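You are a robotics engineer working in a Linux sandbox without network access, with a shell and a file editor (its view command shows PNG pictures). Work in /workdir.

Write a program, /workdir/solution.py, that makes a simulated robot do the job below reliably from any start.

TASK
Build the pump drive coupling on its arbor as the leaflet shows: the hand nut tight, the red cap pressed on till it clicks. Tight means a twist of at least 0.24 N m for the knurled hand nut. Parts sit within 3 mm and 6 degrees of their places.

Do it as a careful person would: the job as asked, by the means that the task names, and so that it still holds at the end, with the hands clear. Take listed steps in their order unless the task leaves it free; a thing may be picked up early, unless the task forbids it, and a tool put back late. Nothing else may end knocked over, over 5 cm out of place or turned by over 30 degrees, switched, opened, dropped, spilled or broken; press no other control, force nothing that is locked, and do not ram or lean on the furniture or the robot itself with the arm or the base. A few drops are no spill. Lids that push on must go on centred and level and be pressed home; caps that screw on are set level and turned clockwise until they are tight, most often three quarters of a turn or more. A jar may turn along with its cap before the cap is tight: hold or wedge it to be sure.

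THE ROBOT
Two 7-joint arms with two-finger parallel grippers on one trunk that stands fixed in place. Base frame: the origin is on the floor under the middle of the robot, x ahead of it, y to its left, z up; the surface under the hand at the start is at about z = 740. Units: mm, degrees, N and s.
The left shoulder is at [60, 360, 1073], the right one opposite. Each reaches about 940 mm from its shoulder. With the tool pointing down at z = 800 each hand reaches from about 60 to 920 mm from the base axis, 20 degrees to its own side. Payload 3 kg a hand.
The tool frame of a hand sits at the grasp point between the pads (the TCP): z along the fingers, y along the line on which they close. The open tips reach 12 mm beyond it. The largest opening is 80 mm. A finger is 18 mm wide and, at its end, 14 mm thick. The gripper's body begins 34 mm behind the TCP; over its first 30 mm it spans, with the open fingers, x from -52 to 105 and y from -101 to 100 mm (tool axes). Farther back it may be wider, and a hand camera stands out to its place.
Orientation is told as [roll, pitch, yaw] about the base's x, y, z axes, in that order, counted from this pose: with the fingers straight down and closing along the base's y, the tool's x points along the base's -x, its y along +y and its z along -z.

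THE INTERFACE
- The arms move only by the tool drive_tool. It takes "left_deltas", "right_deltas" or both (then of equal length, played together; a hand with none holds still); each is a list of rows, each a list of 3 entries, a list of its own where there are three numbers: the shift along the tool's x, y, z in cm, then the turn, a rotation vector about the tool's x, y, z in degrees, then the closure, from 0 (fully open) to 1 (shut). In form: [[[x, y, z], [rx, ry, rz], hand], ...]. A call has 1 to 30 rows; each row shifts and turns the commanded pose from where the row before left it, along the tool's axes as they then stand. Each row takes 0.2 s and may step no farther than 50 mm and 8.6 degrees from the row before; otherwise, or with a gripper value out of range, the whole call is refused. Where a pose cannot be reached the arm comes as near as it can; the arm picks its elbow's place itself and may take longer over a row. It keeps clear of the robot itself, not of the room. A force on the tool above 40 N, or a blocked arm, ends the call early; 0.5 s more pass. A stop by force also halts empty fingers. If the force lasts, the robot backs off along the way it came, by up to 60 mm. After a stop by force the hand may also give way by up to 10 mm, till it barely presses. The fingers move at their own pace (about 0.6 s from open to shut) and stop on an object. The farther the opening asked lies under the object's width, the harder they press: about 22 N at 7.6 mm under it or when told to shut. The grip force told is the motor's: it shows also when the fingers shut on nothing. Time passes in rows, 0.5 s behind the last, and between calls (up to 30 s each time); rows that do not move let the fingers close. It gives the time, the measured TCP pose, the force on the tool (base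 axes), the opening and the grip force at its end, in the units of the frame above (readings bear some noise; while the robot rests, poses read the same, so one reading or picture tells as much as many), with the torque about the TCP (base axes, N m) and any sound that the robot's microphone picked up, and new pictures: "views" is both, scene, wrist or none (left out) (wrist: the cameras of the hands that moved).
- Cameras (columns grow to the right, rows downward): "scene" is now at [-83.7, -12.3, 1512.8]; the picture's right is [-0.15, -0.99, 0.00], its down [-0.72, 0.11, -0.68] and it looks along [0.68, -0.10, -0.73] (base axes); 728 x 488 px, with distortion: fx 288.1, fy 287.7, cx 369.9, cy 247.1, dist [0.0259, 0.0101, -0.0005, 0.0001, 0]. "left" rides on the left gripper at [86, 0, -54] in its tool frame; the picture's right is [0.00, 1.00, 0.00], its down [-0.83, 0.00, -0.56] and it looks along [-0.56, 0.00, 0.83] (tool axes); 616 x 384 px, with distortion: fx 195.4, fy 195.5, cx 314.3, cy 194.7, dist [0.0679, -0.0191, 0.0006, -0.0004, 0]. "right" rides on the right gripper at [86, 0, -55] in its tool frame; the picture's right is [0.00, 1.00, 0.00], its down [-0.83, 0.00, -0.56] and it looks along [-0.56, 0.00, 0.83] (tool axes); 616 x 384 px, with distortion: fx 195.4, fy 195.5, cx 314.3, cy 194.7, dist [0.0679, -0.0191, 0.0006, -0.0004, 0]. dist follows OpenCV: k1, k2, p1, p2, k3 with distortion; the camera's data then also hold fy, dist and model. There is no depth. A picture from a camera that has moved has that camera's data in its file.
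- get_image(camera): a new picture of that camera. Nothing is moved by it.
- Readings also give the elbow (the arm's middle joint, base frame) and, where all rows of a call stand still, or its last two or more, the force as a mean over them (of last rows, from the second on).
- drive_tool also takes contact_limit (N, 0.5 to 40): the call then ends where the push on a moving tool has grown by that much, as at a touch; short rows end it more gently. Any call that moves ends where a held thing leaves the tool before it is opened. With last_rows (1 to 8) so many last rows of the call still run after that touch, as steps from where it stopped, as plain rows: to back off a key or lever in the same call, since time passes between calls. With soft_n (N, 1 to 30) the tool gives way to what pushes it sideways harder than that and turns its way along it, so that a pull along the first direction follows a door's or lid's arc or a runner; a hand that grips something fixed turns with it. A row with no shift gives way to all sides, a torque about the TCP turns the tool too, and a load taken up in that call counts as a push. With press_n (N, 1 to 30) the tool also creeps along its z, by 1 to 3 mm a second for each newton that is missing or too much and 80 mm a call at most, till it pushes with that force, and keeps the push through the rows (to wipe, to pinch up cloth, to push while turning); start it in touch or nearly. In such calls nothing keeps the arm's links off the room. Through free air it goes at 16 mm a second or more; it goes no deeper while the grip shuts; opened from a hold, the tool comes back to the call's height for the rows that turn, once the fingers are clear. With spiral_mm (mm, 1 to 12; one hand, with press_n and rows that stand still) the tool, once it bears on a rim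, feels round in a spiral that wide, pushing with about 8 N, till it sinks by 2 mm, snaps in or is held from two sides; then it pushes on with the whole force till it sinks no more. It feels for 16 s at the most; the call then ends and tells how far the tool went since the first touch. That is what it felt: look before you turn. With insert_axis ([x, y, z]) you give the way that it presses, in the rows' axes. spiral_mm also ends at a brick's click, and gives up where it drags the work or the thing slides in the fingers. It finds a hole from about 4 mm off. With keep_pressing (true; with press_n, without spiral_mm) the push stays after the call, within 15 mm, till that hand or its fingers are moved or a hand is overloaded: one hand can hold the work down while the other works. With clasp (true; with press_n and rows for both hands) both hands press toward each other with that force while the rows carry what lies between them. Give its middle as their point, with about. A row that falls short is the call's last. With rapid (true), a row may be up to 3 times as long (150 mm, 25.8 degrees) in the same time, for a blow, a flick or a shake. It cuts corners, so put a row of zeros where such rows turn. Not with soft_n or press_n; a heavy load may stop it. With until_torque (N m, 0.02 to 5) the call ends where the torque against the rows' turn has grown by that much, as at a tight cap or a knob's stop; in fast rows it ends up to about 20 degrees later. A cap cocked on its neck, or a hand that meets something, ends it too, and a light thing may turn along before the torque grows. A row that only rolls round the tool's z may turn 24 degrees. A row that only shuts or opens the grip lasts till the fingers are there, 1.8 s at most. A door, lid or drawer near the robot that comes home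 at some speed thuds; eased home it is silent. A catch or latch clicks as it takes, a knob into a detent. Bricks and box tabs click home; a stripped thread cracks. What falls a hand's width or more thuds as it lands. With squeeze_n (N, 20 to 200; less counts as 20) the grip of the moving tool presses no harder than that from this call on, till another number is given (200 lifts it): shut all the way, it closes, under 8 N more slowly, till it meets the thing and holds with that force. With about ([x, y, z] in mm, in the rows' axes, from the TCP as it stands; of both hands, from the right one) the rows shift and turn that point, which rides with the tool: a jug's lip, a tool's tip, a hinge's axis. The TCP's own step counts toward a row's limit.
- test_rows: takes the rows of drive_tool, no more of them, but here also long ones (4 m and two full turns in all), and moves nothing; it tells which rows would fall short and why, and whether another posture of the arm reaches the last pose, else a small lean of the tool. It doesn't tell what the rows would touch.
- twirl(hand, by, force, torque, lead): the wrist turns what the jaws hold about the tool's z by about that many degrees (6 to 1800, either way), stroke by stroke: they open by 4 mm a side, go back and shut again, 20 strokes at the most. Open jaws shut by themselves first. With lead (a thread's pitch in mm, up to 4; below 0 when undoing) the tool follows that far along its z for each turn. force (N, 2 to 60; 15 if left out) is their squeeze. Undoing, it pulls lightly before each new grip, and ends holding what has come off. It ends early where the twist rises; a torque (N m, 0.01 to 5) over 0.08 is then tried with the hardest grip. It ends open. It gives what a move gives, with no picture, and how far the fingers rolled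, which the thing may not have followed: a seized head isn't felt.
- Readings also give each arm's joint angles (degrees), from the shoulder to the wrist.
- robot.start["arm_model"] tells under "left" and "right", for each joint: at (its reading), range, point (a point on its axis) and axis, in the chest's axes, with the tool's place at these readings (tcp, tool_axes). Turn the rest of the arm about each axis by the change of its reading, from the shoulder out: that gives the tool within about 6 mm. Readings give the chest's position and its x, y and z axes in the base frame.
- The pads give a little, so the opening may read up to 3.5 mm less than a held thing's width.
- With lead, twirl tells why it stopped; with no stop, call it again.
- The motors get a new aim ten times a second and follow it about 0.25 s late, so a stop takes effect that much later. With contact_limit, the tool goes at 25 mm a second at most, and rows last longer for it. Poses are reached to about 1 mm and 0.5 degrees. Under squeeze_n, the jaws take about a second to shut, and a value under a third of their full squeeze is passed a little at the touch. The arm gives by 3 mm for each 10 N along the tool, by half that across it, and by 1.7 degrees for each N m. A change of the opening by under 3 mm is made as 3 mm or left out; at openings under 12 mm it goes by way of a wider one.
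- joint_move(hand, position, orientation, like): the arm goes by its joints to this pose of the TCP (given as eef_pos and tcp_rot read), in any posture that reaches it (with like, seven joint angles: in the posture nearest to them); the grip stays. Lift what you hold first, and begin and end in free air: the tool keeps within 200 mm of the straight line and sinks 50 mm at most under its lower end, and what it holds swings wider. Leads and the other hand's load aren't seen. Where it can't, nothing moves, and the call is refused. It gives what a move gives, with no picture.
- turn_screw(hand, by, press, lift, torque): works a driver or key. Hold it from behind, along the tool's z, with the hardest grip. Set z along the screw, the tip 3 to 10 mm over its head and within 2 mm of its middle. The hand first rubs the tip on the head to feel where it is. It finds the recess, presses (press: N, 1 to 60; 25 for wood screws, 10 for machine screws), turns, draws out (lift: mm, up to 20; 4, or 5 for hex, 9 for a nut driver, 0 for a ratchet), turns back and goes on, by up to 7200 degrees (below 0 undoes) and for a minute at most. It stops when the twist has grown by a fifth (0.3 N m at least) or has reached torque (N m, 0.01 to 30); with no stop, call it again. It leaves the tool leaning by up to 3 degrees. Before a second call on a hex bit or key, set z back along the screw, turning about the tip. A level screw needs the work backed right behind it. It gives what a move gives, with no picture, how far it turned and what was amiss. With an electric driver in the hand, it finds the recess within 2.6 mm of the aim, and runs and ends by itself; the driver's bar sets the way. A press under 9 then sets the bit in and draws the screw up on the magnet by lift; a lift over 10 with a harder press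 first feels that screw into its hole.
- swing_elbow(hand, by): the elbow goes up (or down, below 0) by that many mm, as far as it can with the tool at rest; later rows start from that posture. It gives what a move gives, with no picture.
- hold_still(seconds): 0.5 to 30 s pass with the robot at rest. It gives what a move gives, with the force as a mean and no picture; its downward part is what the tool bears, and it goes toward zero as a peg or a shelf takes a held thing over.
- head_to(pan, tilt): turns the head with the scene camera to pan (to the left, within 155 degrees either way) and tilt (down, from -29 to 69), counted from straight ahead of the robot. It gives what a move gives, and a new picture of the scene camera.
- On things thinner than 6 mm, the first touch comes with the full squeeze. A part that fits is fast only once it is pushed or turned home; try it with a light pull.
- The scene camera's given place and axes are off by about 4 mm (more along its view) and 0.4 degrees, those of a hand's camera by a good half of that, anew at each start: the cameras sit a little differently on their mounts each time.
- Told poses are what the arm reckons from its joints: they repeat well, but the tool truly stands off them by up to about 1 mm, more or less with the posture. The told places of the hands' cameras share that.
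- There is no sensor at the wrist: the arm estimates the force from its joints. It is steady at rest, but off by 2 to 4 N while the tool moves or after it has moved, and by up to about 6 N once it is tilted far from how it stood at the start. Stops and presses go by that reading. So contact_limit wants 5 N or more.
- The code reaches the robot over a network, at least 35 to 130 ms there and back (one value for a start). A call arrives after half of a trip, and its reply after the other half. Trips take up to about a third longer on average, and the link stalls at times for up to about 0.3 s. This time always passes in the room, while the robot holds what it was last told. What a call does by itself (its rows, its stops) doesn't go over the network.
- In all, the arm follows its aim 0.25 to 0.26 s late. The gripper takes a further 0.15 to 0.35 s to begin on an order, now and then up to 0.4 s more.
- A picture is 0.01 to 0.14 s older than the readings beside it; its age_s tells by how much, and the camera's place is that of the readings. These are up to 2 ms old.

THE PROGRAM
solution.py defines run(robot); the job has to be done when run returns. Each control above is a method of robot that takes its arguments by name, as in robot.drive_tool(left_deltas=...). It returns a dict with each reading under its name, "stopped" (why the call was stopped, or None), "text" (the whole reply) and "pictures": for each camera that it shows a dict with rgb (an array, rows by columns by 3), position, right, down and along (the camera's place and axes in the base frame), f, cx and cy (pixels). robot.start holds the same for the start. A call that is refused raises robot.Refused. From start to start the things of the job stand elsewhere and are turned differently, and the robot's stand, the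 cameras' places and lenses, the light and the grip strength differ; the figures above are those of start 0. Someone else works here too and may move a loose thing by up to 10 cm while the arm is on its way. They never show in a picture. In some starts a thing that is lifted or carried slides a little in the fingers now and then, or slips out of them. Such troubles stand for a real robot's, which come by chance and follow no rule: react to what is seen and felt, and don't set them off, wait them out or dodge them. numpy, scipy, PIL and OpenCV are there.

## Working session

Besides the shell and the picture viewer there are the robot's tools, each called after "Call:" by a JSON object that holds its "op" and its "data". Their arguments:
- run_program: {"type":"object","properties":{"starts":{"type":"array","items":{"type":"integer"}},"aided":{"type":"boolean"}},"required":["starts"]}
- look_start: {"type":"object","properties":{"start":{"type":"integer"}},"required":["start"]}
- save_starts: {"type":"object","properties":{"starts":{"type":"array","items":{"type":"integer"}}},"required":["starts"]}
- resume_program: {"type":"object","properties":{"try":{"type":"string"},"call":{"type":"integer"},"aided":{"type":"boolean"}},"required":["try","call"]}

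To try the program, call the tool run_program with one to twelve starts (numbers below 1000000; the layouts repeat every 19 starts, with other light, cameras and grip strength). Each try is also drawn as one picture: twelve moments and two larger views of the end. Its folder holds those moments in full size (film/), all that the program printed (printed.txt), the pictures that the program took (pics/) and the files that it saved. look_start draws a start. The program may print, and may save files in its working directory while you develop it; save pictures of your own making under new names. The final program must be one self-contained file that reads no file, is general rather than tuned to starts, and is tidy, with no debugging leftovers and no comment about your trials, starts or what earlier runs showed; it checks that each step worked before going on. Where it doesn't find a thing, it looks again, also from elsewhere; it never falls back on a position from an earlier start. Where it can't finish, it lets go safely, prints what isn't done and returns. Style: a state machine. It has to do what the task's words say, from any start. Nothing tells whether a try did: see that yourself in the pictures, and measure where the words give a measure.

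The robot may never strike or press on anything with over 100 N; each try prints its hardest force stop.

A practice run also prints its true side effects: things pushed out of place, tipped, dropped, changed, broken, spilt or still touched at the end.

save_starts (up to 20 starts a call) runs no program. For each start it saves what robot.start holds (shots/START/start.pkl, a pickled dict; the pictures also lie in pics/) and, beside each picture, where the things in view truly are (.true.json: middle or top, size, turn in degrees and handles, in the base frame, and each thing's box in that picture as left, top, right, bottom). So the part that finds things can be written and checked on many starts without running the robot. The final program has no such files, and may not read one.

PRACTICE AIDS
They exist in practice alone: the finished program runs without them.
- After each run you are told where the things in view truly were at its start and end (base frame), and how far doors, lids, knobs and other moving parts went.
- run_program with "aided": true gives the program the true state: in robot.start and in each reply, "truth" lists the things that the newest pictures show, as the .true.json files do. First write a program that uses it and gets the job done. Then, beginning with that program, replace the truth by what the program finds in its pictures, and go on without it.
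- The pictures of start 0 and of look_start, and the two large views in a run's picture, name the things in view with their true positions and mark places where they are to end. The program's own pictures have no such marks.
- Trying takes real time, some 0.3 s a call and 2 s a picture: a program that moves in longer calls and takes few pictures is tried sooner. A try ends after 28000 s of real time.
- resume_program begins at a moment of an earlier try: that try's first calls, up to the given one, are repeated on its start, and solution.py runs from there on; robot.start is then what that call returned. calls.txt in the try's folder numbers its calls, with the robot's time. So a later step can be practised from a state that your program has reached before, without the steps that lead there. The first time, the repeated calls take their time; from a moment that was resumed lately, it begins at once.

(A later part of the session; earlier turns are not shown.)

Call:
{"op": "run_program", "data": {"starts": [1,2,3,4,5,6], "aided": true}}

```text
start 1: the program ran to its end; ended at 803 s after 358 calls; force stops 0; side effects: none; picture: runs/017_start1/film.png
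truly, at the start (base frame, mm): drive pin middle [668.0, 287.0, 762.0], turned 124.0 degrees; coupling bush middle [602.0, -383.0, 757.0], turned 82.0 degrees; drive pin middle [727.0, 101.0, 762.0], turned 77.0 degrees; coupling bush middle [765.0, 42.0, 757.0], turned 19.0 degrees; drive pin middle [391.0, 250.0, 762.0], turned 34.0 degrees; coupling bush middle [596.0, -103.0, 757.0], turned 10.0 degrees; drive pin middle [797.0, 278.0, 762.0], turned -138.0 degrees; coupling bush middle [720.0, -79.0, 757.0], turned -109.0 degrees; square-bore drive hub middle [523.0, 192.0, 753.0], turned -150.0 degrees; spacer collar middle [514.0, -18.0, 745.0], turned -149.0 degrees; pump-side hub middle [713.0, -210.0, 756.0], turned 161.0 degrees; thrust washer middle [487.0, -248.0, 754.0], turned -95.0 degrees; knurled hand nut middle [494.0, -135.0, 748.0], turned -141.0 degrees; thread guard cap middle [626.0, 216.0, 747.0], turned -179.0 degrees; pin rack middle [725.0, 290.0, 750.0], turned -90.0 degrees; washer stand middle [487.0, -248.0, 746.0], turned -95.0 degrees
truly, at the end (base frame, mm): drive pin middle [661.0, 62.0, 788.0], turned 165.0 degrees; coupling bush middle [609.0, 61.0, 793.0], turned 179.0 degrees; drive pin middle [608.0, 61.0, 788.0], turned -23.0 degrees; coupling bush middle [609.0, 9.0, 793.0], turned 45.0 degrees; coupling bush middle [661.0, 62.0, 793.0], turned -164.0 degrees; drive pin middle [609.0, 8.0, 788.0], turned -99.0 degrees; coupling bush middle [662.0, 10.0, 793.0], turned 101.0 degrees; square-bore drive hub middle [635.0, 35.0, 777.0], turned -179.0 degrees; pump-side hub middle [635.0, 35.0, 816.0], turned -179.0 degrees; thrust washer middle [635.0, 35.0, 834.0], turned 18.0 degrees; knurled hand nut middle [635.0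, 35.0, 844.0], turned 173.0 degrees; thread guard cap middle [635.0, 35.0, 863.0], turned 164.0 degrees; washer stand middle [487.0, -248.0, 746.0], turned -95.0 degrees; inlet dust cap middle [565.0, 610.0, 748.0], turned -90.0 degrees; pin rack middle [725.0, 290.0, 750.0], turned -90.0 degrees; inlet dust cap middle [625.0, 610.0, 748.0], turned -90.0 degrees
  0.6] tilt 0
STATE screw nut 570.7
  stroke 220.0 106.44 34.2 [-1.3 -2.3 -0.5] [-0.11 -0.15  0.16]
STATE screw nut 586.2
  stroke 220.0 105.37 34.8 [-3.2 -3.7  0. ] [ 0.14 -0.43  0.03]
STATE screw nut 603.4
  stroke 220.0 104.3 35.1 [-5.  -4.1  0.7] [ 0.1  -0.08  0.1 ]
STATE screw nut 621.4
  stroke 220.0 103.23 34.2 [-1.6 -4.5  0.2] [ 0.06 -0.3  -0.01]
STATE screw nut 641.6
  stroke 220.0 102.16 34.8 [-2.1 -4.8 -0.7] [ 0.19 -0.21  0.  ]
STATE screw nut 658.3
  stroke 220.0 101.09 35.1 [-3.8 -2.7  0.8] [-0.1  -0.29  0.02]
STATE screw nut 676.3
  stroke 220.0 100.02 34.2 [-1.5 -4.3  0.9] [ 0.06 -0.16  0.06]
STATE screw nut 693.7
   [317] stopped in row 29 (right hand): the torque grew by the amount asked; the commanded pose is now the measured one
  stroke 198.57 98.95 34.8 [-1.  -2.7  1.4] [ 0.1  -0.12  0.07]
STATE screw nut 711.3
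  stroke 220.0 97.99 34.2 [ 0.  -3.3 -0.3] [-0.2  -0.08 -0.05]
STATE screw nut 727.3
   [326] stopped in row 28 (right hand): the torque grew by the amount asked; the commanded pose is now the measured one
  stroke 195.27 96.92 34.5 [-0.7 -2.2  0.7] [ 0.18  0.   -0.04]
STATE screw nut 745.1
   [330] stopped in row 8 (right hand): the torque grew by the amount asked; the commanded pose is now the measured one
  stroke 46.27 95.97 34.2 [-3.7 -1.8  0.5] [ 0.38 -0.15 -0.31]
STATE screw nut 756.6
   [334] stopped in row 3 (right hand): the torque grew by the amount asked; the commanded pose is now the measured one
  stroke 17.57 95.94 34.2 [-2.6 -1.2  1. ] [-0.25 -0.21 -0.14]
   pic 337
  nut [ 0.36 -0.07 95.8 ] 0.65 err [ 0.1  1.3 -0.4] tilt 0
STATE choose cap 764.9
  grasp left [626.56 215.74 755.  ] -60 0 38 2.92 [-36.0, 370.1, 1385.0]
STATE approach cap 448.9
   pic 342
   nb cap [-0.39 -0.45  0.  ] 0.9 16
   nb pin rack [-0.09 -0.13 -0.24] 0.91 162
   pic 344
  close [-0.45  0.28 -0.02] 0.0 0.83 29 err [ 0.1  0.  -0.4] tilt 0
STATE grip cap 778.2
  width 15.7 held [ 0.51  0.   15.42]
STATE carry cap 781.5
  put -75 0.0
STATE align cap 786.2
   pic 350
  register [0.17 0.16 0.07] 0.98 134
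  inhand [0.39 0.12 0.12] 0.92 31 err [ 0.3  0.2 -0. ] tilt 0
STATE insert cap 790.0
  down 1.2 False [-2.9  0.4  6.4] [0.34 0.54]
STATE press_cap cap 792.1
  press 1.13 
   [354] heard: snap
  press 0.33 snap
STATE release cap 795.3
STATE inspect cap 798.6
   pic 357
  register [ 0.1  -0.16  0.06] 1.0 118
  inspect [ 0.    0.05 -0.4 ] 0.0 0.88 53 err [ 0.5 -0.5 -0.9] tilt 0
STATE choose None 798.6
STATE finish None 798.6
The coupling is built.

start 2: the program ran to its end; ended at 773 s after 356 calls; force stops 0; side effects: none; picture: runs/017_start2/film.png
truly, at the start (base frame, mm): drive pin middle [757.0, 47.0, 762.0], turned 89.0 degrees; coupling bush middle [680.0, -341.0, 757.0], turned -133.0 degrees; drive pin middle [756.0, 13.0, 762.0], turned -37.0 degrees; coupling bush middle [573.0, -290.0, 757.0], turned -111.0 degrees; drive pin middle [570.0, 137.0, 762.0], turned 133.0 degrees; coupling bush middle [789.0, -252.0, 757.0], turned 0.0 degrees; drive pin middle [788.0, 124.0, 762.0], turned -86.0 degrees; coupling bush middle [783.0, -379.0, 757.0], turned -70.0 degrees; square-bore drive hub middle [836.0, 267.0, 753.0], turned -60.0 degrees; spacer collar middle [590.0, 83.0, 745.0], turned -165.0 degrees; pump-side hub middle [428.0, -91.0, 756.0], turned -134.0 degrees; thrust washer middle [501.0, -370.0, 754.0], turned -60.0 degrees; knurled hand nut middle [658.0, -278.0, 748.0], turned 156.0 degrees; thread guard cap middle [454.0, 85.0, 747.0], turned 34.0 degrees; washer stand middle [501.0, -370.0, 746.0], turned -60.0 degrees; pin rack middle [725.0, 190.0, 750.0], turned -90.0 degrees
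truly, at the end (base frame, mm): drive pin middle [609.0, -91.0, 788.0], turned 89.0 degrees; coupling bush middle [609.0, -39.0, 793.0], turned -69.0 degrees; coupling bush middle [661.0, -39.0, 793.0], turned -102.0 degrees; drive pin middle [661.0, -39.0, 788.0], turned 62.0 degrees; coupling bush middle [661.0, -91.0, 793.0], turned 165.0 degrees; drive pin middle [609.0, -38.0, 788.0], turned -163.0 degrees; coupling bush middle [609.0, -91.0, 793.0], turned 10.0 degrees; square-bore drive hub middle [635.0, -65.0, 777.0], turned -91.0 degrees; pump-side hub middle [635.0, -65.0, 816.0], turned -180.0 degrees; thrust washer middle [634.0, -65.0, 834.0], turned -15.0 degrees; knurled hand nut middle [635.0, -65.0, 844.0], turned 129.0 degrees; thread guard cap middle [635.0, -65.0, 863.0], turned 42.0 degrees; washer stand middle [501.0, -370.0, 746.0], turned -60.0 degrees; inlet dust cap middle [565.0, 510.0, 748.0], turned -90.0 degrees; inlet dust cap middle [625.0, 510.0, 748.0], turned -90.0 degrees; wide clamping sleeve middle [565.0, 585.0, 756.0], turned -90.0 degrees
] [0.11 0.33 0.1 ]
STATE screw nut 587.8
  stroke 220.0 103.09 34.2 [ 1.  -0.9  2.9] [-0.01 -0.07 -0.05]
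STATE screw nut 607.6
  stroke 220.0 102.02 34.2 [ 2.9  0.7 -1.8] [0.11 0.36 0.06]
STATE screw nut 624.6
   [303] stopped in row 17 (right hand): the torque grew by the amount asked; the commanded pose is now the measured one
  stroke 109.09 100.95 35.0 [1.6 0.8 0.2] [-0.01  0.14  0.03]
STATE screw nut 639.1
  stroke 220.0 100.42 34.2 [ 8.  -0.6 -1.2] [ 0.03 -0.25 -0.05]
STATE screw nut 654.9
  stroke 220.0 99.35 34.2 [ 4.9 -0.4 -0.6] [0.28 0.23 0.08]
STATE screw nut 672.3
  stroke 220.0 98.28 35.0 [ 8.6 -1.2 -0.8] [0.05 0.18 0.06]
STATE screw nut 689.5
  stroke 220.0 97.21 35.0 [10.3 -2.1 -0.3] [-0.13  0.24  0.15]
STATE screw nut 706.6
   [327] stopped in row 20 (right hand): the torque grew by the amount asked; the commanded pose is now the measured one
  stroke 141.59 96.14 34.2 [0.  0.9 0.7] [ 0.22 -0.02 -0.09]
STATE screw nut 721.5
   [331] stopped in row 2 (right hand): the torque grew by the amount asked; the commanded pose is now the measured one
  stroke 3.19 95.8 35.0 [-1.1 -3.8  0.4] [-0.03  0.07 -0.14]
   pic 334
  nut [ 0.24  0.19 95.5 ] 0.74 err [-0.7  0.2 -0.8] tilt 0
STATE choose cap 731.6
  grasp left [452.85  85.22 754.99] -80 0 38 3.7 [-33.1, 400.0, 1383.8]
STATE approach cap 300.3
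   pic 339
   nb cap [ 0.38 -0.22  0.01] 0.67 18
   pic 341
  close [ 0.87  0.48 -0.02] 0.0 0.84 32 err [-0.3  0.7 -0.4] tilt 0
STATE grip cap 745.5
  width 16.0 held [ 0.21 -0.   15.02]
STATE carry cap 748.7
  put -75 0.0
STATE align cap 753.6
   pic 347
  register [-0.13 -0.16  0.4 ] 0.96 135
  inhand [-0.31  0.18 -0.01] 0.93 32 err [ 0.1  1.8 -0.3] tilt 0
STATE insert cap 757.3
   [349] stopped in row 5 (left hand): F changed by as much as was asked; ..
  down 12.1 True [-2.   1.6  2.7] [-0.25  0.07]
   [350] stopped in row 4 (left hand): F changed by as much as was asked; ..
  down 11.5 True [-0.4  0.5 -0.1] [-0.25  0.07]
   [351] the left tool went since the first touch: [-0.5, 1.5, -8.6] | stopped in row 5 (left hand): it sank and bears again, or is held from two sides; the commanded pose is now the measured one
  spiral 2.1 [0.2 0.4 0.5] [-0.48  1.38]
STATE press_cap cap 763.2
   [352] heard: snap
  press 0.15 snap
STATE release cap 764.7
STATE inspect cap 768.5
   pic 355
  register [-0.22  0.08  0.11] 0.99 118
  inspect [ 0.15  0.18 -0.93] 0.0 0.9 53 err [ 0.3  0.5 -1.7] tilt 0
STATE choose None 768.5
STATE finish None 768.5
The coupling is built.

start 3: the program ran to its end; ended at 866 s after 391 calls; force stops 0; side effects: none; picture: runs/017_start3/film.png
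truly, at the start (base frame, mm): drive pin middle [632.0, 63.0, 762.0], turned -21.0 degrees; coupling bush middle [772.0, -164.0, 757.0], turned -131.0 degrees; drive pin middle [701.0, 61.0, 762.0], turned -102.0 degrees; coupling bush middle [708.0, -290.0, 757.0], turned 6.0 degrees; drive pin middle [574.0, 355.0, 762.0], turned 177.0 degrees; coupling bush middle [795.0, -344.0, 757.0], turned 18.0 degrees; drive pin middle [631.0, 101.0, 762.0], turned 66.0 degrees; coupling bush middle [791.0, -412.0, 757.0], turned -135.0 degrees; square-bore drive hub middle [524.0, 30.0, 753.0], turned 54.0 degrees; spacer collar middle [543.0, 244.0, 745.0], turned 135.0 degrees; pump-side hub middle [515.0, -211.0, 756.0], turned -157.0 degrees; thrust washer middle [702.0, -420.0, 754.0], turned -76.0 degrees; knurled hand nut middle [743.0, -227.0, 748.0], turned 120.0 degrees; thread guard cap middle [665.0, 132.0, 747.0], turned -151.0 degrees; pin rack middle [775.0, 190.0, 750.0], turned -90.0 degrees
truly, at the end (base frame, mm): drive pin middle [711.0, -39.0, 788.0], turned -79.0 degrees; coupling bush middle [711.0, -91.0, 793.0], turned 68.0 degrees; drive pin middle [711.0, -91.0, 788.0], turned 98.0 degrees; coupling bush middle [712.0, -39.0, 793.0], turned 30.0 degrees; drive pin middle [658.0, -91.0, 788.0], turned 107.0 degrees; coupling bush middle [659.0, -38.0, 793.0], turned 25.0 degrees; drive pin middle [659.0, -38.0, 788.0], turned 68.0 degrees; coupling bush middle [658.0, -90.0, 793.0], turned -60.0 degrees; square-bore drive hub middle [685.0, -64.0, 777.0], turned 90.0 degrees; pump-side hub middle [685.0, -65.0, 816.0], turned 178.0 degrees; thrust washer middle [685.0, -65.0, 834.0], turned 17.0 degrees; knurled hand nut middle [685.0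, -65.0, 844.0], turned 149.0 degrees; thread guard cap middle [685.0, -65.0, 863.0], turned -172.0 degrees; inlet dust cap middle [615.0, 510.0, 748.0], turned -90.0 degrees; washer stand middle [702.0, -420.0, 746.0], turned -76.0 degrees; wide clamping sleeve middle [615.0, 585.0, 756.0], turned -90.0 degrees
rew by the amount asked; the commanded pose is now the measured one
  stroke 87.18 105.66 34.2 [ 0.  -3.4  2. ] [0.21 0.02 0.11]
STATE screw nut 653.9
  stroke 220.0 105.24 34.4 [-5.  -1.9  1. ] [ 0.19 -0.14  0.06]
STATE screw nut 667.0
  stroke 220.0 104.17 34.2 [-1.4 -3.4  1.8] [ 0.29 -0.08  0.04]
STATE screw nut 684.1
  stroke 220.0 103.1 34.2 [-1.4 -4.1  2. ] [ 0.26 -0.11  0.16]
STATE screw nut 701.5
  stroke 220.0 102.03 34.2 [ 0.5 -2.8  3.3] [0.09 0.21 0.16]
STATE screw nut 720.1
   [341] stopped in row 29 (right hand): the torque grew by the amount asked; the commanded pose is now the measured one
  stroke 205.08 100.96 34.2 [ 0.4 -0.5  2.7] [0.08 0.23 0.27]
STATE screw nut 739.4
  stroke 220.0 99.96 34.4 [-5.9 -1.2  1.8] [ 0.4  -0.19  0.2 ]
STATE screw nut 755.8
   [350] stopped in row 9 (right hand): the torque grew by the amount asked; the commanded pose is now the measured one
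  stroke 59.48 98.89 35.1 [-0.1 -0.7  1.7] [0.08 0.1  0.13]
STATE screw nut 768.9
  stroke 220.0 98.6 34.4 [-4.2 -3.1  2.2] [0.05 0.08 0.11]
STATE screw nut 781.9
  stroke 220.0 97.53 34.2 [ 0.3 -2.8  2.1] [0.1  0.22 0.23]
STATE screw nut 800.8
   [364] stopped in row 18 (right hand): the torque grew by the amount asked; the commanded pose is now the measured one
  stroke 122.88 96.46 34.6 [ 0.7 -0.7  1.9] [ 0.22  0.22 -0.15]
STATE screw nut 817.0
   [368] stopped in row 2 (right hand): the torque grew by the amount asked; the commanded pose is now the measured one
  stroke 4.18 96.23 34.6 [-1.7 -3.8  2.6] [ 0.15 -0.06  0.08]
   pic 371
  nut [ 0.26 -0.08 96.76] 0.72 err [1.4 0.8 0.9] tilt 0
STATE choose cap 827.0
  grasp left [666.32 133.01 755.  ] -70 0 38 5.95 [-36.1, 366.0, 1384.8]
STATE approach cap 597.0
   pic 376
   nb cap [-1.44 -1.78  0.  ] 0.84 15
   nb pin rack [-0.8  -1.38  0.1 ] 0.99 160
   pic 378
  close [-1.28 -1.1   0.  ] 0.0 0.88 32 err [ 0.  -0.1 -0.3] tilt 0
STATE grip cap 841.2
  width 16.1 held [-0.31 -0.   14.7 ]
STATE carry cap 844.7
  put -90 0.0
STATE align cap 849.6
   pic 384
  register [0.28 0.19 0.02] 0.98 130
  inhand [ 1.02 -0.12  0.13] 0.53 32 err [ 0.1 -1.5 -1. ] tilt 0
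STATE insert cap 853.4
  down 1.0 False [-0.1 -0.5  2.8] [ 0.71 -0.14]
STATE press_cap cap 855.7
   [387] heard: snap
  press 0.03 snap
STATE release cap 857.3
STATE inspect cap 861.0
   pic 390
  register [ 0.17  0.05 -0.08] 1.0 112
  inspect [ 0.17  0.21 -0.11] 0.0 0.84 53 err [-0.2 -0.1 -0.3] tilt 0
STATE choose None 861.0
STATE finish None 861.0
The coupling is built.

start 4: the program ran to its end; ended at 922 s after 244 calls; force stops 0; side effects: cp pin3 is still touched; picture: runs/017_start4/film.png
truly, at the start (base frame, mm): drive pin middle [719.0, 180.0, 762.0], turned -37.0 degrees; coupling bush middle [572.0, -118.0, 757.0], turned -76.0 degrees; drive pin middle [750.0, 131.0, 762.0], turned 53.0 degrees; coupling bush middle [539.0, -266.0, 757.0], turned 163.0 degrees; drive pin middle [658.0, 387.0, 762.0], turned 76.0 degrees; coupling bush middle [757.0, 24.0, 757.0], turned 164.0 degrees; drive pin middle [504.0, 196.0, 762.0], turned 38.0 degrees; coupling bush middle [673.0, -108.0, 757.0], turned -180.0 degrees; square-bore drive hub middle [424.0, 341.0, 753.0], turned 13.0 degrees; spacer collar middle [664.0, 475.0, 745.0], turned 152.0 degrees; pump-side hub middle [449.0, 70.0, 756.0], turned 163.0 degrees; thrust washer middle [649.0, -250.0, 754.0], turned -92.0 degrees; knurled hand nut middle [499.0, -75.0, 748.0], turned 156.0 degrees; thread guard cap middle [668.0, 344.0, 747.0], turned 13.0 degrees; washer stand middle [649.0, -250.0, 746.0], turned -92.0 degrees; pin rack middle [725.0, 340.0, 750.0], turned -90.0 degrees
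truly, at the end (base frame, mm): drive pin middle [719.0, 180.0, 762.0], turned -37.0 degrees; coupling bush middle [572.0, -118.0, 757.0], turned -76.0 degrees; drive pin middle [750.0, 131.0, 762.0], turned 53.0 degrees; coupling bush middle [539.0, -266.0, 757.0], turned 163.0 degrees; drive pin middle [662.0, 111.0, 788.0], turned 145.0 degrees; coupling bush middle [757.0, 24.0, 757.0], turned 164.0 degrees; drive pin middle [610.0, 113.0, 788.0], turned 125.0 degrees; coupling bush middle [673.0, -108.0, 757.0], turned -180.0 degrees; square-bore drive hub middle [635.0, 85.0, 777.0], turned -2.0 degrees; spacer collar middle [635.0, 85.0, 795.0], turned -2.0 degrees; pump-side hub middle [449.0, 70.0, 756.0], turned 163.0 degrees; thrust washer middle [649.0, -250.0, 754.0], turned -92.0 degrees; knurled hand nut middle [499.0, -75.0, 748.0], turned 156.0 degrees; thread guard cap middle [668.0, 344.0, 747.0], turned 13.0 degrees; pin rack middle [725.0, 340.0, 750.0], turned -90.0 degrees; coupling leaflet middle [912.0, 74.0, 873.0], turned -88.0 degrees
.79 213
STATE insert pin 769.0
   [224] stopped in row 4 (right hand): F changed by as much as was asked; ..
  down 9.6 True [-0.3  1.8  0.5] [0.08 0.68]
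   [225] stopped in row 4 (right hand): F changed by as much as was asked; ..
  down 9.6 True [-0.4  2.3  0.3] [0.14 0.59]
   [226] the right tool went since the first touch: [3.0, 1.9, -0.1]
  spiral 9.5 [-6.4  0.3  6.1] [2.93 2.25]
   [227] stopped in row 4 (right hand): F changed by as much as was asked; ..
  down 9.5 True [-5.6  0.4  0.6] [2.8  1.99]
   [228] the right tool went since the first touch: [-4.1, -2.6, 0.1]
  spiral 9.4 [2.1 3.1 7.6] [-0.23 -0.61]
   [229] stopped in row 3 (right hand): F changed by as much as was asked; ..
  down 9.5 True [ 2.8  3.2 -0.7] [-1.2  -0.71]
   [230] the right tool went since the first touch: [0.3, 3.0, 0.0]
  spiral 9.5 [-1.4 -1.9  8.9] [-1.6   1.69]
   [231] stopped in row 3 (right hand): F changed by as much as was asked; ..
  down 9.4 True [-0.5  1.   1.4] [-1.49  2.54]
   [232] the right tool went since the first touch: [3.0, 1.1, -0.1]
  spiral 9.0 [-4.4 -2.9  7.4] [0.63 4.44]
STATE align pin 843.9
   pic 234
  register [-0.07  0.15  0.02] 0.77 267
  inhand [-0.32 -0.03 -0.01] 0.33 22 err [-1.1  0.8  9. ] tilt 6
  host [0.   0.   0.01] -0.07 0.8 211
STATE insert pin 846.6
   [236] stopped in row 4 (right hand): F changed by as much as was asked; ..
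  down 9.6 True [0.1 0.4 0.1] [0.71 0.32]
   [237] stopped in row 3 (right hand): F changed by as much as was asked; ..
  down 9.6 True [-0.4  0.3  1.1] [0.71 0.22]
   [238] the right tool went since the first touch: [1.8, 2.4, 0.0]
  spiral 9.5 [-6.6 -1.7  7.2] [2.6  2.11]
   [239] stopped in row 3 (right hand): F changed by as much as was asked; ..
  down 9.5 True [-4.  -1.4  2. ] [3.04 2.53]
   [240] the right tool went since the first touch: [-6.0, -1.8, -0.4]
  spiral 9.3 [ 3.2 -1.4  7.7] [-2.47  0.85]
   [241] stopped in row 3 (right hand): F changed by as much as was asked; ..
  down 9.1 True [2.4 1.7 0.1] [-3.45  1.08]
   [242] the right tool went since the first touch: [0.7, -1.8, 0.2]
  spiral 9.2 [2.  6.4 6.2] [-2.6  -0.16]
   [243] stopped in row 4 (right hand): F changed by as much as was asked; ..
  down 9.2 True [ 0.5  0.9 -0.2] [-2.77 -0.3 ]
   [244] the right tool went since the first touch: [1.5, 4.5, -0.1]
  spiral 9.2 [-6.9 -5.5  9.5] [-1.51  4.17]
STATE align pin 921.6
Not done: pin, pin, pin, bush, bush, bush, bush, pump hub, washer, nut, cap (8 tries to set the part on its place failed).

start 5: the program ran to its end; ended at 852 s after 374 calls; force stops 1, the hardest at 40 N; side effects: none; picture: runs/017_start5/film.png
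truly, at the start (base frame, mm): drive pin middle [678.0, 366.0, 762.0], turned -130.0 degrees; coupling bush middle [741.0, -247.0, 757.0], turned -156.0 degrees; drive pin middle [740.0, 118.0, 762.0], turned 80.0 degrees; coupling bush middle [783.0, -197.0, 757.0], turned -94.0 degrees; drive pin middle [745.0, -123.0, 762.0], turned 57.0 degrees; coupling bush middle [633.0, -435.0, 757.0], turned 70.0 degrees; drive pin middle [745.0, -41.0, 762.0], turned 15.0 degrees; coupling bush middle [737.0, -411.0, 757.0], turned -102.0 degrees; square-bore drive hub middle [577.0, 214.0, 753.0], turned 35.0 degrees; spacer collar middle [524.0, -41.0, 745.0], turned 164.0 degrees; pump-side hub middle [616.0, -213.0, 756.0], turned 163.0 degrees; thrust washer middle [582.0, -361.0, 754.0], turned -92.0 degrees; knurled hand nut middle [461.0, -113.0, 748.0], turned 132.0 degrees; thread guard cap middle [759.0, 56.0, 747.0], turned -173.0 degrees; pin rack middle [725.0, 240.0, 750.0], turned -90.0 degrees; washer stand middle [582.0, -361.0, 746.0], turned -92.0 degrees
truly, at the end (base frame, mm): drive pin middle [609.0, -41.0, 788.0], turned 140.0 degrees; coupling bush middle [609.0, -41.0, 793.0], turned 9.0 degrees; drive pin middle [661.0, -41.0, 788.0], turned 79.0 degrees; coupling bush middle [661.0, -41.0, 793.0], turned 71.0 degrees; coupling bush middle [608.0, 11.0, 793.0], turned 164.0 degrees; drive pin middle [608.0, 11.0, 788.0], turned 5.0 degrees; coupling bush middle [661.0, 12.0, 793.0], turned -77.0 degrees; square-bore drive hub middle [635.0, -15.0, 777.0], turned 0.0 degrees; pump-side hub middle [635.0, -15.0, 816.0], turned -179.0 degrees; thrust washer middle [635.0, -15.0, 834.0], turned -16.0 degrees; knurled hand nut middle [635.0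, -15.0, 844.0], turned 83.0 degrees; thread guard cap middle [658.0, 9.0, 818.0], turned 13.0 degrees; washer stand middle [582.0, -361.0, 746.0], turned -92.0 degrees; inlet dust cap middle [625.0, 560.0, 748.0], turned -90.0 degrees; pin rack middle [725.0, 240.0, 750.0], turned -90.0 degrees; wide clamping sleeve middle [565.0, 635.0, 756.0], turned -90.0 degrees
pic 342
   pic 344
   pic 346
STATE take_stock cap 760.2
   stock leaflet [ 819.61 -120.59  740.36] 1 1.0 err [-92.4  -3.6  -1.1] tilt 0 yaw -0.8
   stock pin rack [725.76 239.95 739.88] 0 0.77 err [ 0.8 -0.  -0.1] tilt 0 yaw -0.1
   stock cap [757.96  55.97 739.99] 0 0.67 err [-1.  -0.  -0.4] tilt 0
STATE choose cap 760.2
  grasp left [757.96  55.97 754.99] -10 0 38 7.32 [-34.9, 397.1, 1383.1]
STATE approach cap 749.2
   pic 350
   nb cap [-0.44  0.21 -0.  ] 0.73 14
   nb pin rack [-0.48  0.44 -0.15] 0.79 174
   pic 352
  close [ 0.16  0.61 -0.  ] 0.0 0.69 36 err [ 1.1  0.6 -1.4] tilt 90
STATE grip cap 773.5
  width 16.0 held [-0.52  0.   14.91]
STATE carry cap 776.9
  put -75 0.0
STATE align cap 782.6
   pic 358
  register [-0.06 -0.19  0.32] 0.99 135
  inhand [-1.6   0.07 -0.1 ] 0.45 34 err [-0.3 -1.1 -2. ] tilt 90
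STATE insert cap 786.5
   [360] stopped in row 6 (left hand): F changed by as much as was asked; ..
  down 11.7 True [ 0.8 -1.5  2.3] [ 0.65 -0.69]
   [361] stopped in row 4 (left hand): F changed by as much as was asked; ..
  down 11.6 True [ 0.8 -1.4  2.2] [ 0.65 -0.69]
   [362] the left tool went since the first touch: [2.6, 3.4, -0.2]
  spiral 11.2 [-4.8 -0.3  7.9] [2.76 2.74]
   [363] stopped in row 3 (left hand): F changed by as much as was asked; ..
  down 11.4 True [ 0.  -1.5  1.4] [3.92 2.88]
   [364] the left tool went since the first touch: [8.6, 6.2, -1.9]
  spiral 9.7 [-6.9  0.2  9.5] [11.78  8.89]
   [365] stopped in row 4 (left hand): F changed by as much as was asked; ..
  down 9.4 True [ 0.9 -0.8  0.8] [12.88  9.37]
   [366] the left tool went since the first touch: [-0.9, 3.7, 0.0] | stopped in row 5 (left hand): F passed its limit at 40 N (the readings are from after the stop); the commanded pose is now the measured one
  spiral 9.5 [-0.6 -2.2  2. ] [11.99 12.97]
   [367] stopped in row 3 (left hand): F changed by as much as was asked; ..
  down 9.5 True [-0.4 -1.5 -0.4] [11.99 13.27]
   [368] the left tool went since the first touch: [-0.6, 9.5, -16.2] | stopped in row 5 (left hand): it sank and bears again, or is held from two sides; the commanded pose is now the measured one
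  spiral -6.9 [ 0.4 -1.5  0.4] [11.3  22.37]
STATE press_cap cap 840.7
  press -7.03 thud
  press -7.13 thud
STATE release cap 843.9
STATE inspect cap 847.6
   pic 373
  register [-0.05 -0.04  0.02] 0.7 115
  inspect [ 0.03  0.17 -1.35] 0.0 0.33 35 err [-22.7 -23.3  43.1] tilt 90
STATE choose None 847.6
STATE finish None 847.6
The coupling is built.

start 6: the program ran to its end; ended at 738 s after 334 calls; force stops 0; side effects: none; picture: runs/017_start6/film.png
truly, at the start (base frame, mm): drive pin middle [650.0, 278.0, 762.0], turned -104.0 degrees; coupling bush middle [543.0, 18.0, 757.0], turned 41.0 degrees; drive pin middle [765.0, 6.0, 762.0], turned 105.0 degrees; coupling bush middle [531.0, -53.0, 757.0], turned -46.0 degrees; drive pin middle [822.0, 208.0, 762.0], turned -9.0 degrees; coupling bush middle [711.0, -275.0, 757.0], turned 63.0 degrees; drive pin middle [490.0, -62.0, 762.0], turned -140.0 degrees; coupling bush middle [804.0, -375.0, 757.0], turned 0.0 degrees; square-bore drive hub middle [614.0, 135.0, 753.0], turned -87.0 degrees; spacer collar middle [482.0, 0.0, 745.0], turned 98.0 degrees; pump-side hub middle [575.0, -215.0, 756.0], turned 72.0 degrees; thrust washer middle [544.0, -348.0, 754.0], turned -73.0 degrees; knurled hand nut middle [752.0, -196.0, 748.0], turned -91.0 degrees; thread guard cap middle [578.0, 232.0, 747.0], turned -81.0 degrees; pin rack middle [725.0, 190.0, 750.0], turned -90.0 degrees; washer stand middle [544.0, -348.0, 746.0], turned -73.0 degrees
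truly, at the end (base frame, mm): drive pin middle [609.0, -91.0, 788.0], turned -175.0 degrees; coupling bush middle [609.0, -91.0, 793.0], turned 73.0 degrees; drive pin middle [608.0, -39.0, 788.0], turned 71.0 degrees; coupling bush middle [608.0, -39.0, 793.0], turned -45.0 degrees; coupling bush middle [661.0, -39.0, 793.0], turned 73.0 degrees; drive pin middle [661.0, -39.0, 788.0], turned -100.0 degrees; coupling bush middle [661.0, -91.0, 793.0], turned 155.0 degrees; square-bore drive hub middle [635.0, -65.0, 777.0], turned -90.0 degrees; pump-side hub middle [635.0, -65.0, 816.0], turned 91.0 degrees; thrust washer middle [635.0, -66.0, 834.0], turned -17.0 degrees; knurled hand nut middle [635.0, -65.0, 844.0], turned -66.0 degrees; thread guard cap middle [635.0, -65.0, 863.0], turned -95.0 degrees; washer stand middle [544.0, -348.0, 746.0], turned -73.0 degrees; inlet dust cap middle [565.0, 510.0, 748.0], turned -90.0 degrees; inlet dust cap middle [625.0, 510.0, 748.0], turned -90.0 degrees; wide clamping sleeve middle [565.0, 585.0, 756.0], turned -90.0 degrees
] 0.74 113 err [-0.7 -1.  -0. ] tilt 0
STATE insert nut 492.0
  down 0.3 False [2.2 1.6 2.3] [0.41 0.73]
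STATE release nut 494.9
STATE inspect nut 498.1
   pic 252
  register [ 0.18  0.05 -0.09] 0.8 158
  inspect [-0.1  -0.32  0.69] 0.0 0.62 86 err [-1.6 -2.3  1.2] tilt 0
STATE screw nut 498.1
  stroke 220.0 106.62 33.9 [7.9 1.5 0.3] [-0.17  0.27  0.15]
STATE screw nut 515.4
  stroke 220.0 105.55 33.9 [ 8.2  4.7 -0.3] [-0.24  0.48  0.13]
STATE screw nut 536.6
  stroke 220.0 104.48 33.9 [ 3.3  4.1 -0.3] [-0.17  0.2   0.19]
STATE screw nut 553.3
  stroke 220.0 103.42 34.2 [5.4 4.3 0.6] [-0.11  0.57  0.15]
STATE screw nut 572.4
  stroke 220.0 102.35 33.9 [6.2 6.4 0.3] [-0.13  0.24  0.1 ]
STATE screw nut 589.6
  stroke 220.0 101.28 33.9 [5.3 7.9 0.3] [-0.27  0.31  0.18]
STATE screw nut 607.6
  stroke 220.0 100.21 33.9 [5.5 8.3 0.4] [-0.26  0.19  0.17]
STATE screw nut 625.9
  stroke 220.0 99.14 33.9 [3.4 7.8 0. ] [-0.31  0.23  0.15]
STATE screw nut 643.6
  stroke 220.0 98.07 34.2 [ 1.4  5.1 -0.5] [-0.19 -0.27  0.19]
STATE screw nut 660.8
   [301] stopped in row 7 (right hand): the torque grew by the amount asked; the commanded pose is now the measured one
  stroke 40.53 97.0 34.8 [-0.8  0.3  0.4] [ 0.02 -0.16  0.31]
STATE screw nut 673.0
  stroke 220.0 96.8 34.8 [10.1  4.8  0.4] [-0.19  0.41  0.22]
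STATE screw nut 686.0
   [310] stopped in row 3 (right hand): the torque grew by the amount asked; the commanded pose is now the measured one
  stroke 7.83 96.12 34.2 [ 0.8 -2.2  3.2] [-0.11  0.34  0.07]
   pic 313
  nut [ 0.51 -0.37 95.94] 0.73 err [-1.  -2.3 -0. ] tilt 0
STATE choose cap 698.9
  grasp left [577.64 231.49 754.99] -60 0 38 3.61 [-35.9, 371.8, 1385.2]
STATE approach cap 381.0
   pic 318
   nb cap [-0.44  1.04  0.  ] 0.9 17
   nb pin rack [-0.49 -0.28 -0.01] 0.89 135
   pic 320
  close [-0.08  1.27 -0.02] 0.0 0.85 32 err [-0.4  0.8 -0.4] tilt 0
STATE grip cap 712.5
  width 15.4 held [ 0.57 -0.   15.63]
STATE carry cap 715.8
  put -75 0.0
STATE align cap 721.0
   pic 326
  register [ 0.24 -0.13 -0.07] 0.94 137
  inhand [0.92 0.11 0.15] 0.78 30 err [ 0.   0.3 -1.1] tilt 0
STATE insert cap 724.7
  down 0.8 False [0.2 1.7 5.7] [ 0.01 -0.14]
STATE press_cap cap 727.0
  press 0.73 
   [330] heard: snap
  press -0.17 snap
STATE release cap 730.2
STATE inspect cap 733.5
   pic 333
  register [-0.17 -0.01  0.06] 0.96 120
  inspect [ 0.13  0.07 -0.22] -0.0 0.93 53 err [-0.3  0.9 -0.6] tilt 0
STATE choose None 733.5
STATE finish None 733.5
The coupling is built.
```

```bash
cd /workdir; grep -n "STATE\|stopped\|heard" runs/017_start5/printed.txt | grep -B6 -A3 "lost" | cut -c1-220; echo ----; awk '/STATE grip pin/{n++} n==2' runs/017_start4/printed.txt | head -22 | cut -c1-200; echo; grep -h "inhand" runs/017_start[45]/printed.txt | head -24 | cut -c1-100; grep -h "TEST" runs/017_start*/printed.txt | cut -c1-150 | head
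```

```text
418:   [315] stopped in row 3 (right hand): the torque grew by the amount asked; the commanded pose is now the measured one
422:STATE choose cap 712.5
424:STATE approach cap 287.5
430:STATE grip cap 727.1
432:STATE carry cap 730.5
434:   [329] heard: thud | stopped in row 6 (left hand): the held thing left the tool; the commanded pose is now the measured one
435:STATE lost cap 733.4
436:STATE survey cap 733.4
445:STATE take_stock cap 760.2
449:STATE choose cap 760.2
----
STATE grip pin 283.8
  width 10.9 held [-10.3   -0.    38.67]
STATE carry pin 287.0
  put 150 0.0
STATE align pin 291.4
   pic 149
  register [-0.26  0.35 -0.46] 0.81 254
  inhand [-1.15  0.   -0.06] 0.14 21 err [ 1.4  0.  14.7] tilt 1
  host [-0.19 -0.19  0.15] 0.01 0.82 201
STATE insert pin 297.8
   [151] stopped in row 4 (right hand): F changed by as much as was asked; ..
  down 14.6 True [-0.5  0.2 -0.7] [ 0.67 -0.06]
   [152] the right tool went since the first touch: [1.3, -1.0, -3.2]
  spiral 11.4 [0.5 3.7 7.6] [ 2.15 -0.98]
   [153] stopped in row 4 (right hand): F changed by as much as was asked; ..
  down 11.7 True [-0.6  3.4  0.6] [ 1.86 -1.42]
   [154] the right tool went since the first touch: [-0.7, 2.1, -1.2]
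  spiral 10.5 [-4.9 -2.   7.5] [ 0.74 -0.15]
   [155] stopped in row 3 (right hand): F changed by as much as was asked; ..
  down 10.6 True [-2.5 -0.6  1. ] [ 1.31 -0.38]
   [156] the right tool went since the first touch: [2.8, 0.8, -0.1]
  spiral 10.2 [-3.4  0.7  6.8] [4.78 0.81]

  inhand [-0.22  0.39 -0.18] 0.76 257 err [-0.2 -0.4  0.3] tilt 0 yaw -0.2
  inhand [-0.02  0.07  0.53] 0.77 113 err [-0.5 -1.2  0.5] tilt 0
  inhand [0.99 0.05 0.02] 0.53 22 err [ 0.  -0.5 -0.4] tilt 0
  inhand [-1.15  0.   -0.06] 0.14 21 err [ 1.4  0.  14.7] tilt 1
  inhand [1.13 0.01 0.07] 0.17 23 err [-0.3  0.8 10. ] tilt 2
  inhand [ 0.24 -0.02  0.02] 0.16 29 err [-0.9  0.5  9.3] tilt 1
  inhand [ 0.96 -0.    0.05] 0.25 23 err [-0.7  0.4  9.6] tilt 4
  inhand [-1.5  -0.06 -0.03] 0.38 22 err [ 1.1 -0.1  9. ] tilt 4
  inhand [-0.02  0.02 -0.02] 0.26 27 err [-0.8  0.9  8.9] tilt 3
  inhand [ 0.08  0.08 -0.02] 0.36 19 err [-1.7  1.1  8.8] tilt 5
  inhand [-0.32 -0.03 -0.01] 0.33 22 err [-1.1  0.8  9. ] tilt 6
  inhand [-0.06 -0.11  0.19] 0.88 223 err [ 0.8  0.2 -0.3] tilt 0 yaw -0.9
  inhand [3.46 0.48 0.27] 0.39 109 err [-0.4 -0.9 -0.7] tilt 0
  inhand [0.88 0.03 0.09] 0.27 20 err [-0.3 -1.8 -0.7] tilt 0
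  inhand [-0.9  -0.   -0.05] 0.28 21 err [-0.2 -0.8  0.4] tilt 1
  inhand [-0.69  0.   -0.12] 0.73 26 err [-0.1  0.7 -0.1] tilt 0
  inhand [0.14 0.09 0.01] 0.51 26 err [-0.7  0.2 -0.8] tilt 0
  inhand [2.32 0.57 0.01] 0.56 81 err [-0.7 -0.3 -1.4] tilt 0
  inhand [ 0.5  -0.04  0.02] 0.23 78 err [ 0.8 -2.  -0.8] tilt 0
  inhand [3.77 0.2  0.35] 0.54 84 err [-1.2 -1.  -0.8] tilt 0
  inhand [-1.29 -0.94 -0.18] 0.43 91 err [-0.2 -2.  -0.9] tilt 1
  inhand [0.09 1.11 0.26] 0.85 384 err [-1.4 -1.7  0.4] tilt 0 yaw 0.3
  inhand [1.5  0.38 0.09] 0.53 89 err [-0.6 -1.2 -0.6] tilt 1
  inhand [-0.33  0.31  0.08] 0.8 111 err [-0.9 -1.3 -0.2] tilt 0
   TEST right hand : row 6 (row 6: the arm would meet the other arm; short by 115.0 mm and 0.0 degrees; no clear posture reaches the last pose
   TEST right hand : row 6 (row 6: the arm would meet the other arm; short by 129.0 mm and 0.0 degrees; no clear posture reaches the last pose
   TEST right hand : row 6 (row 6: the arm would meet the other arm; short by 129.0 mm and 0.0 degrees; no clear posture reaches the last pose
```

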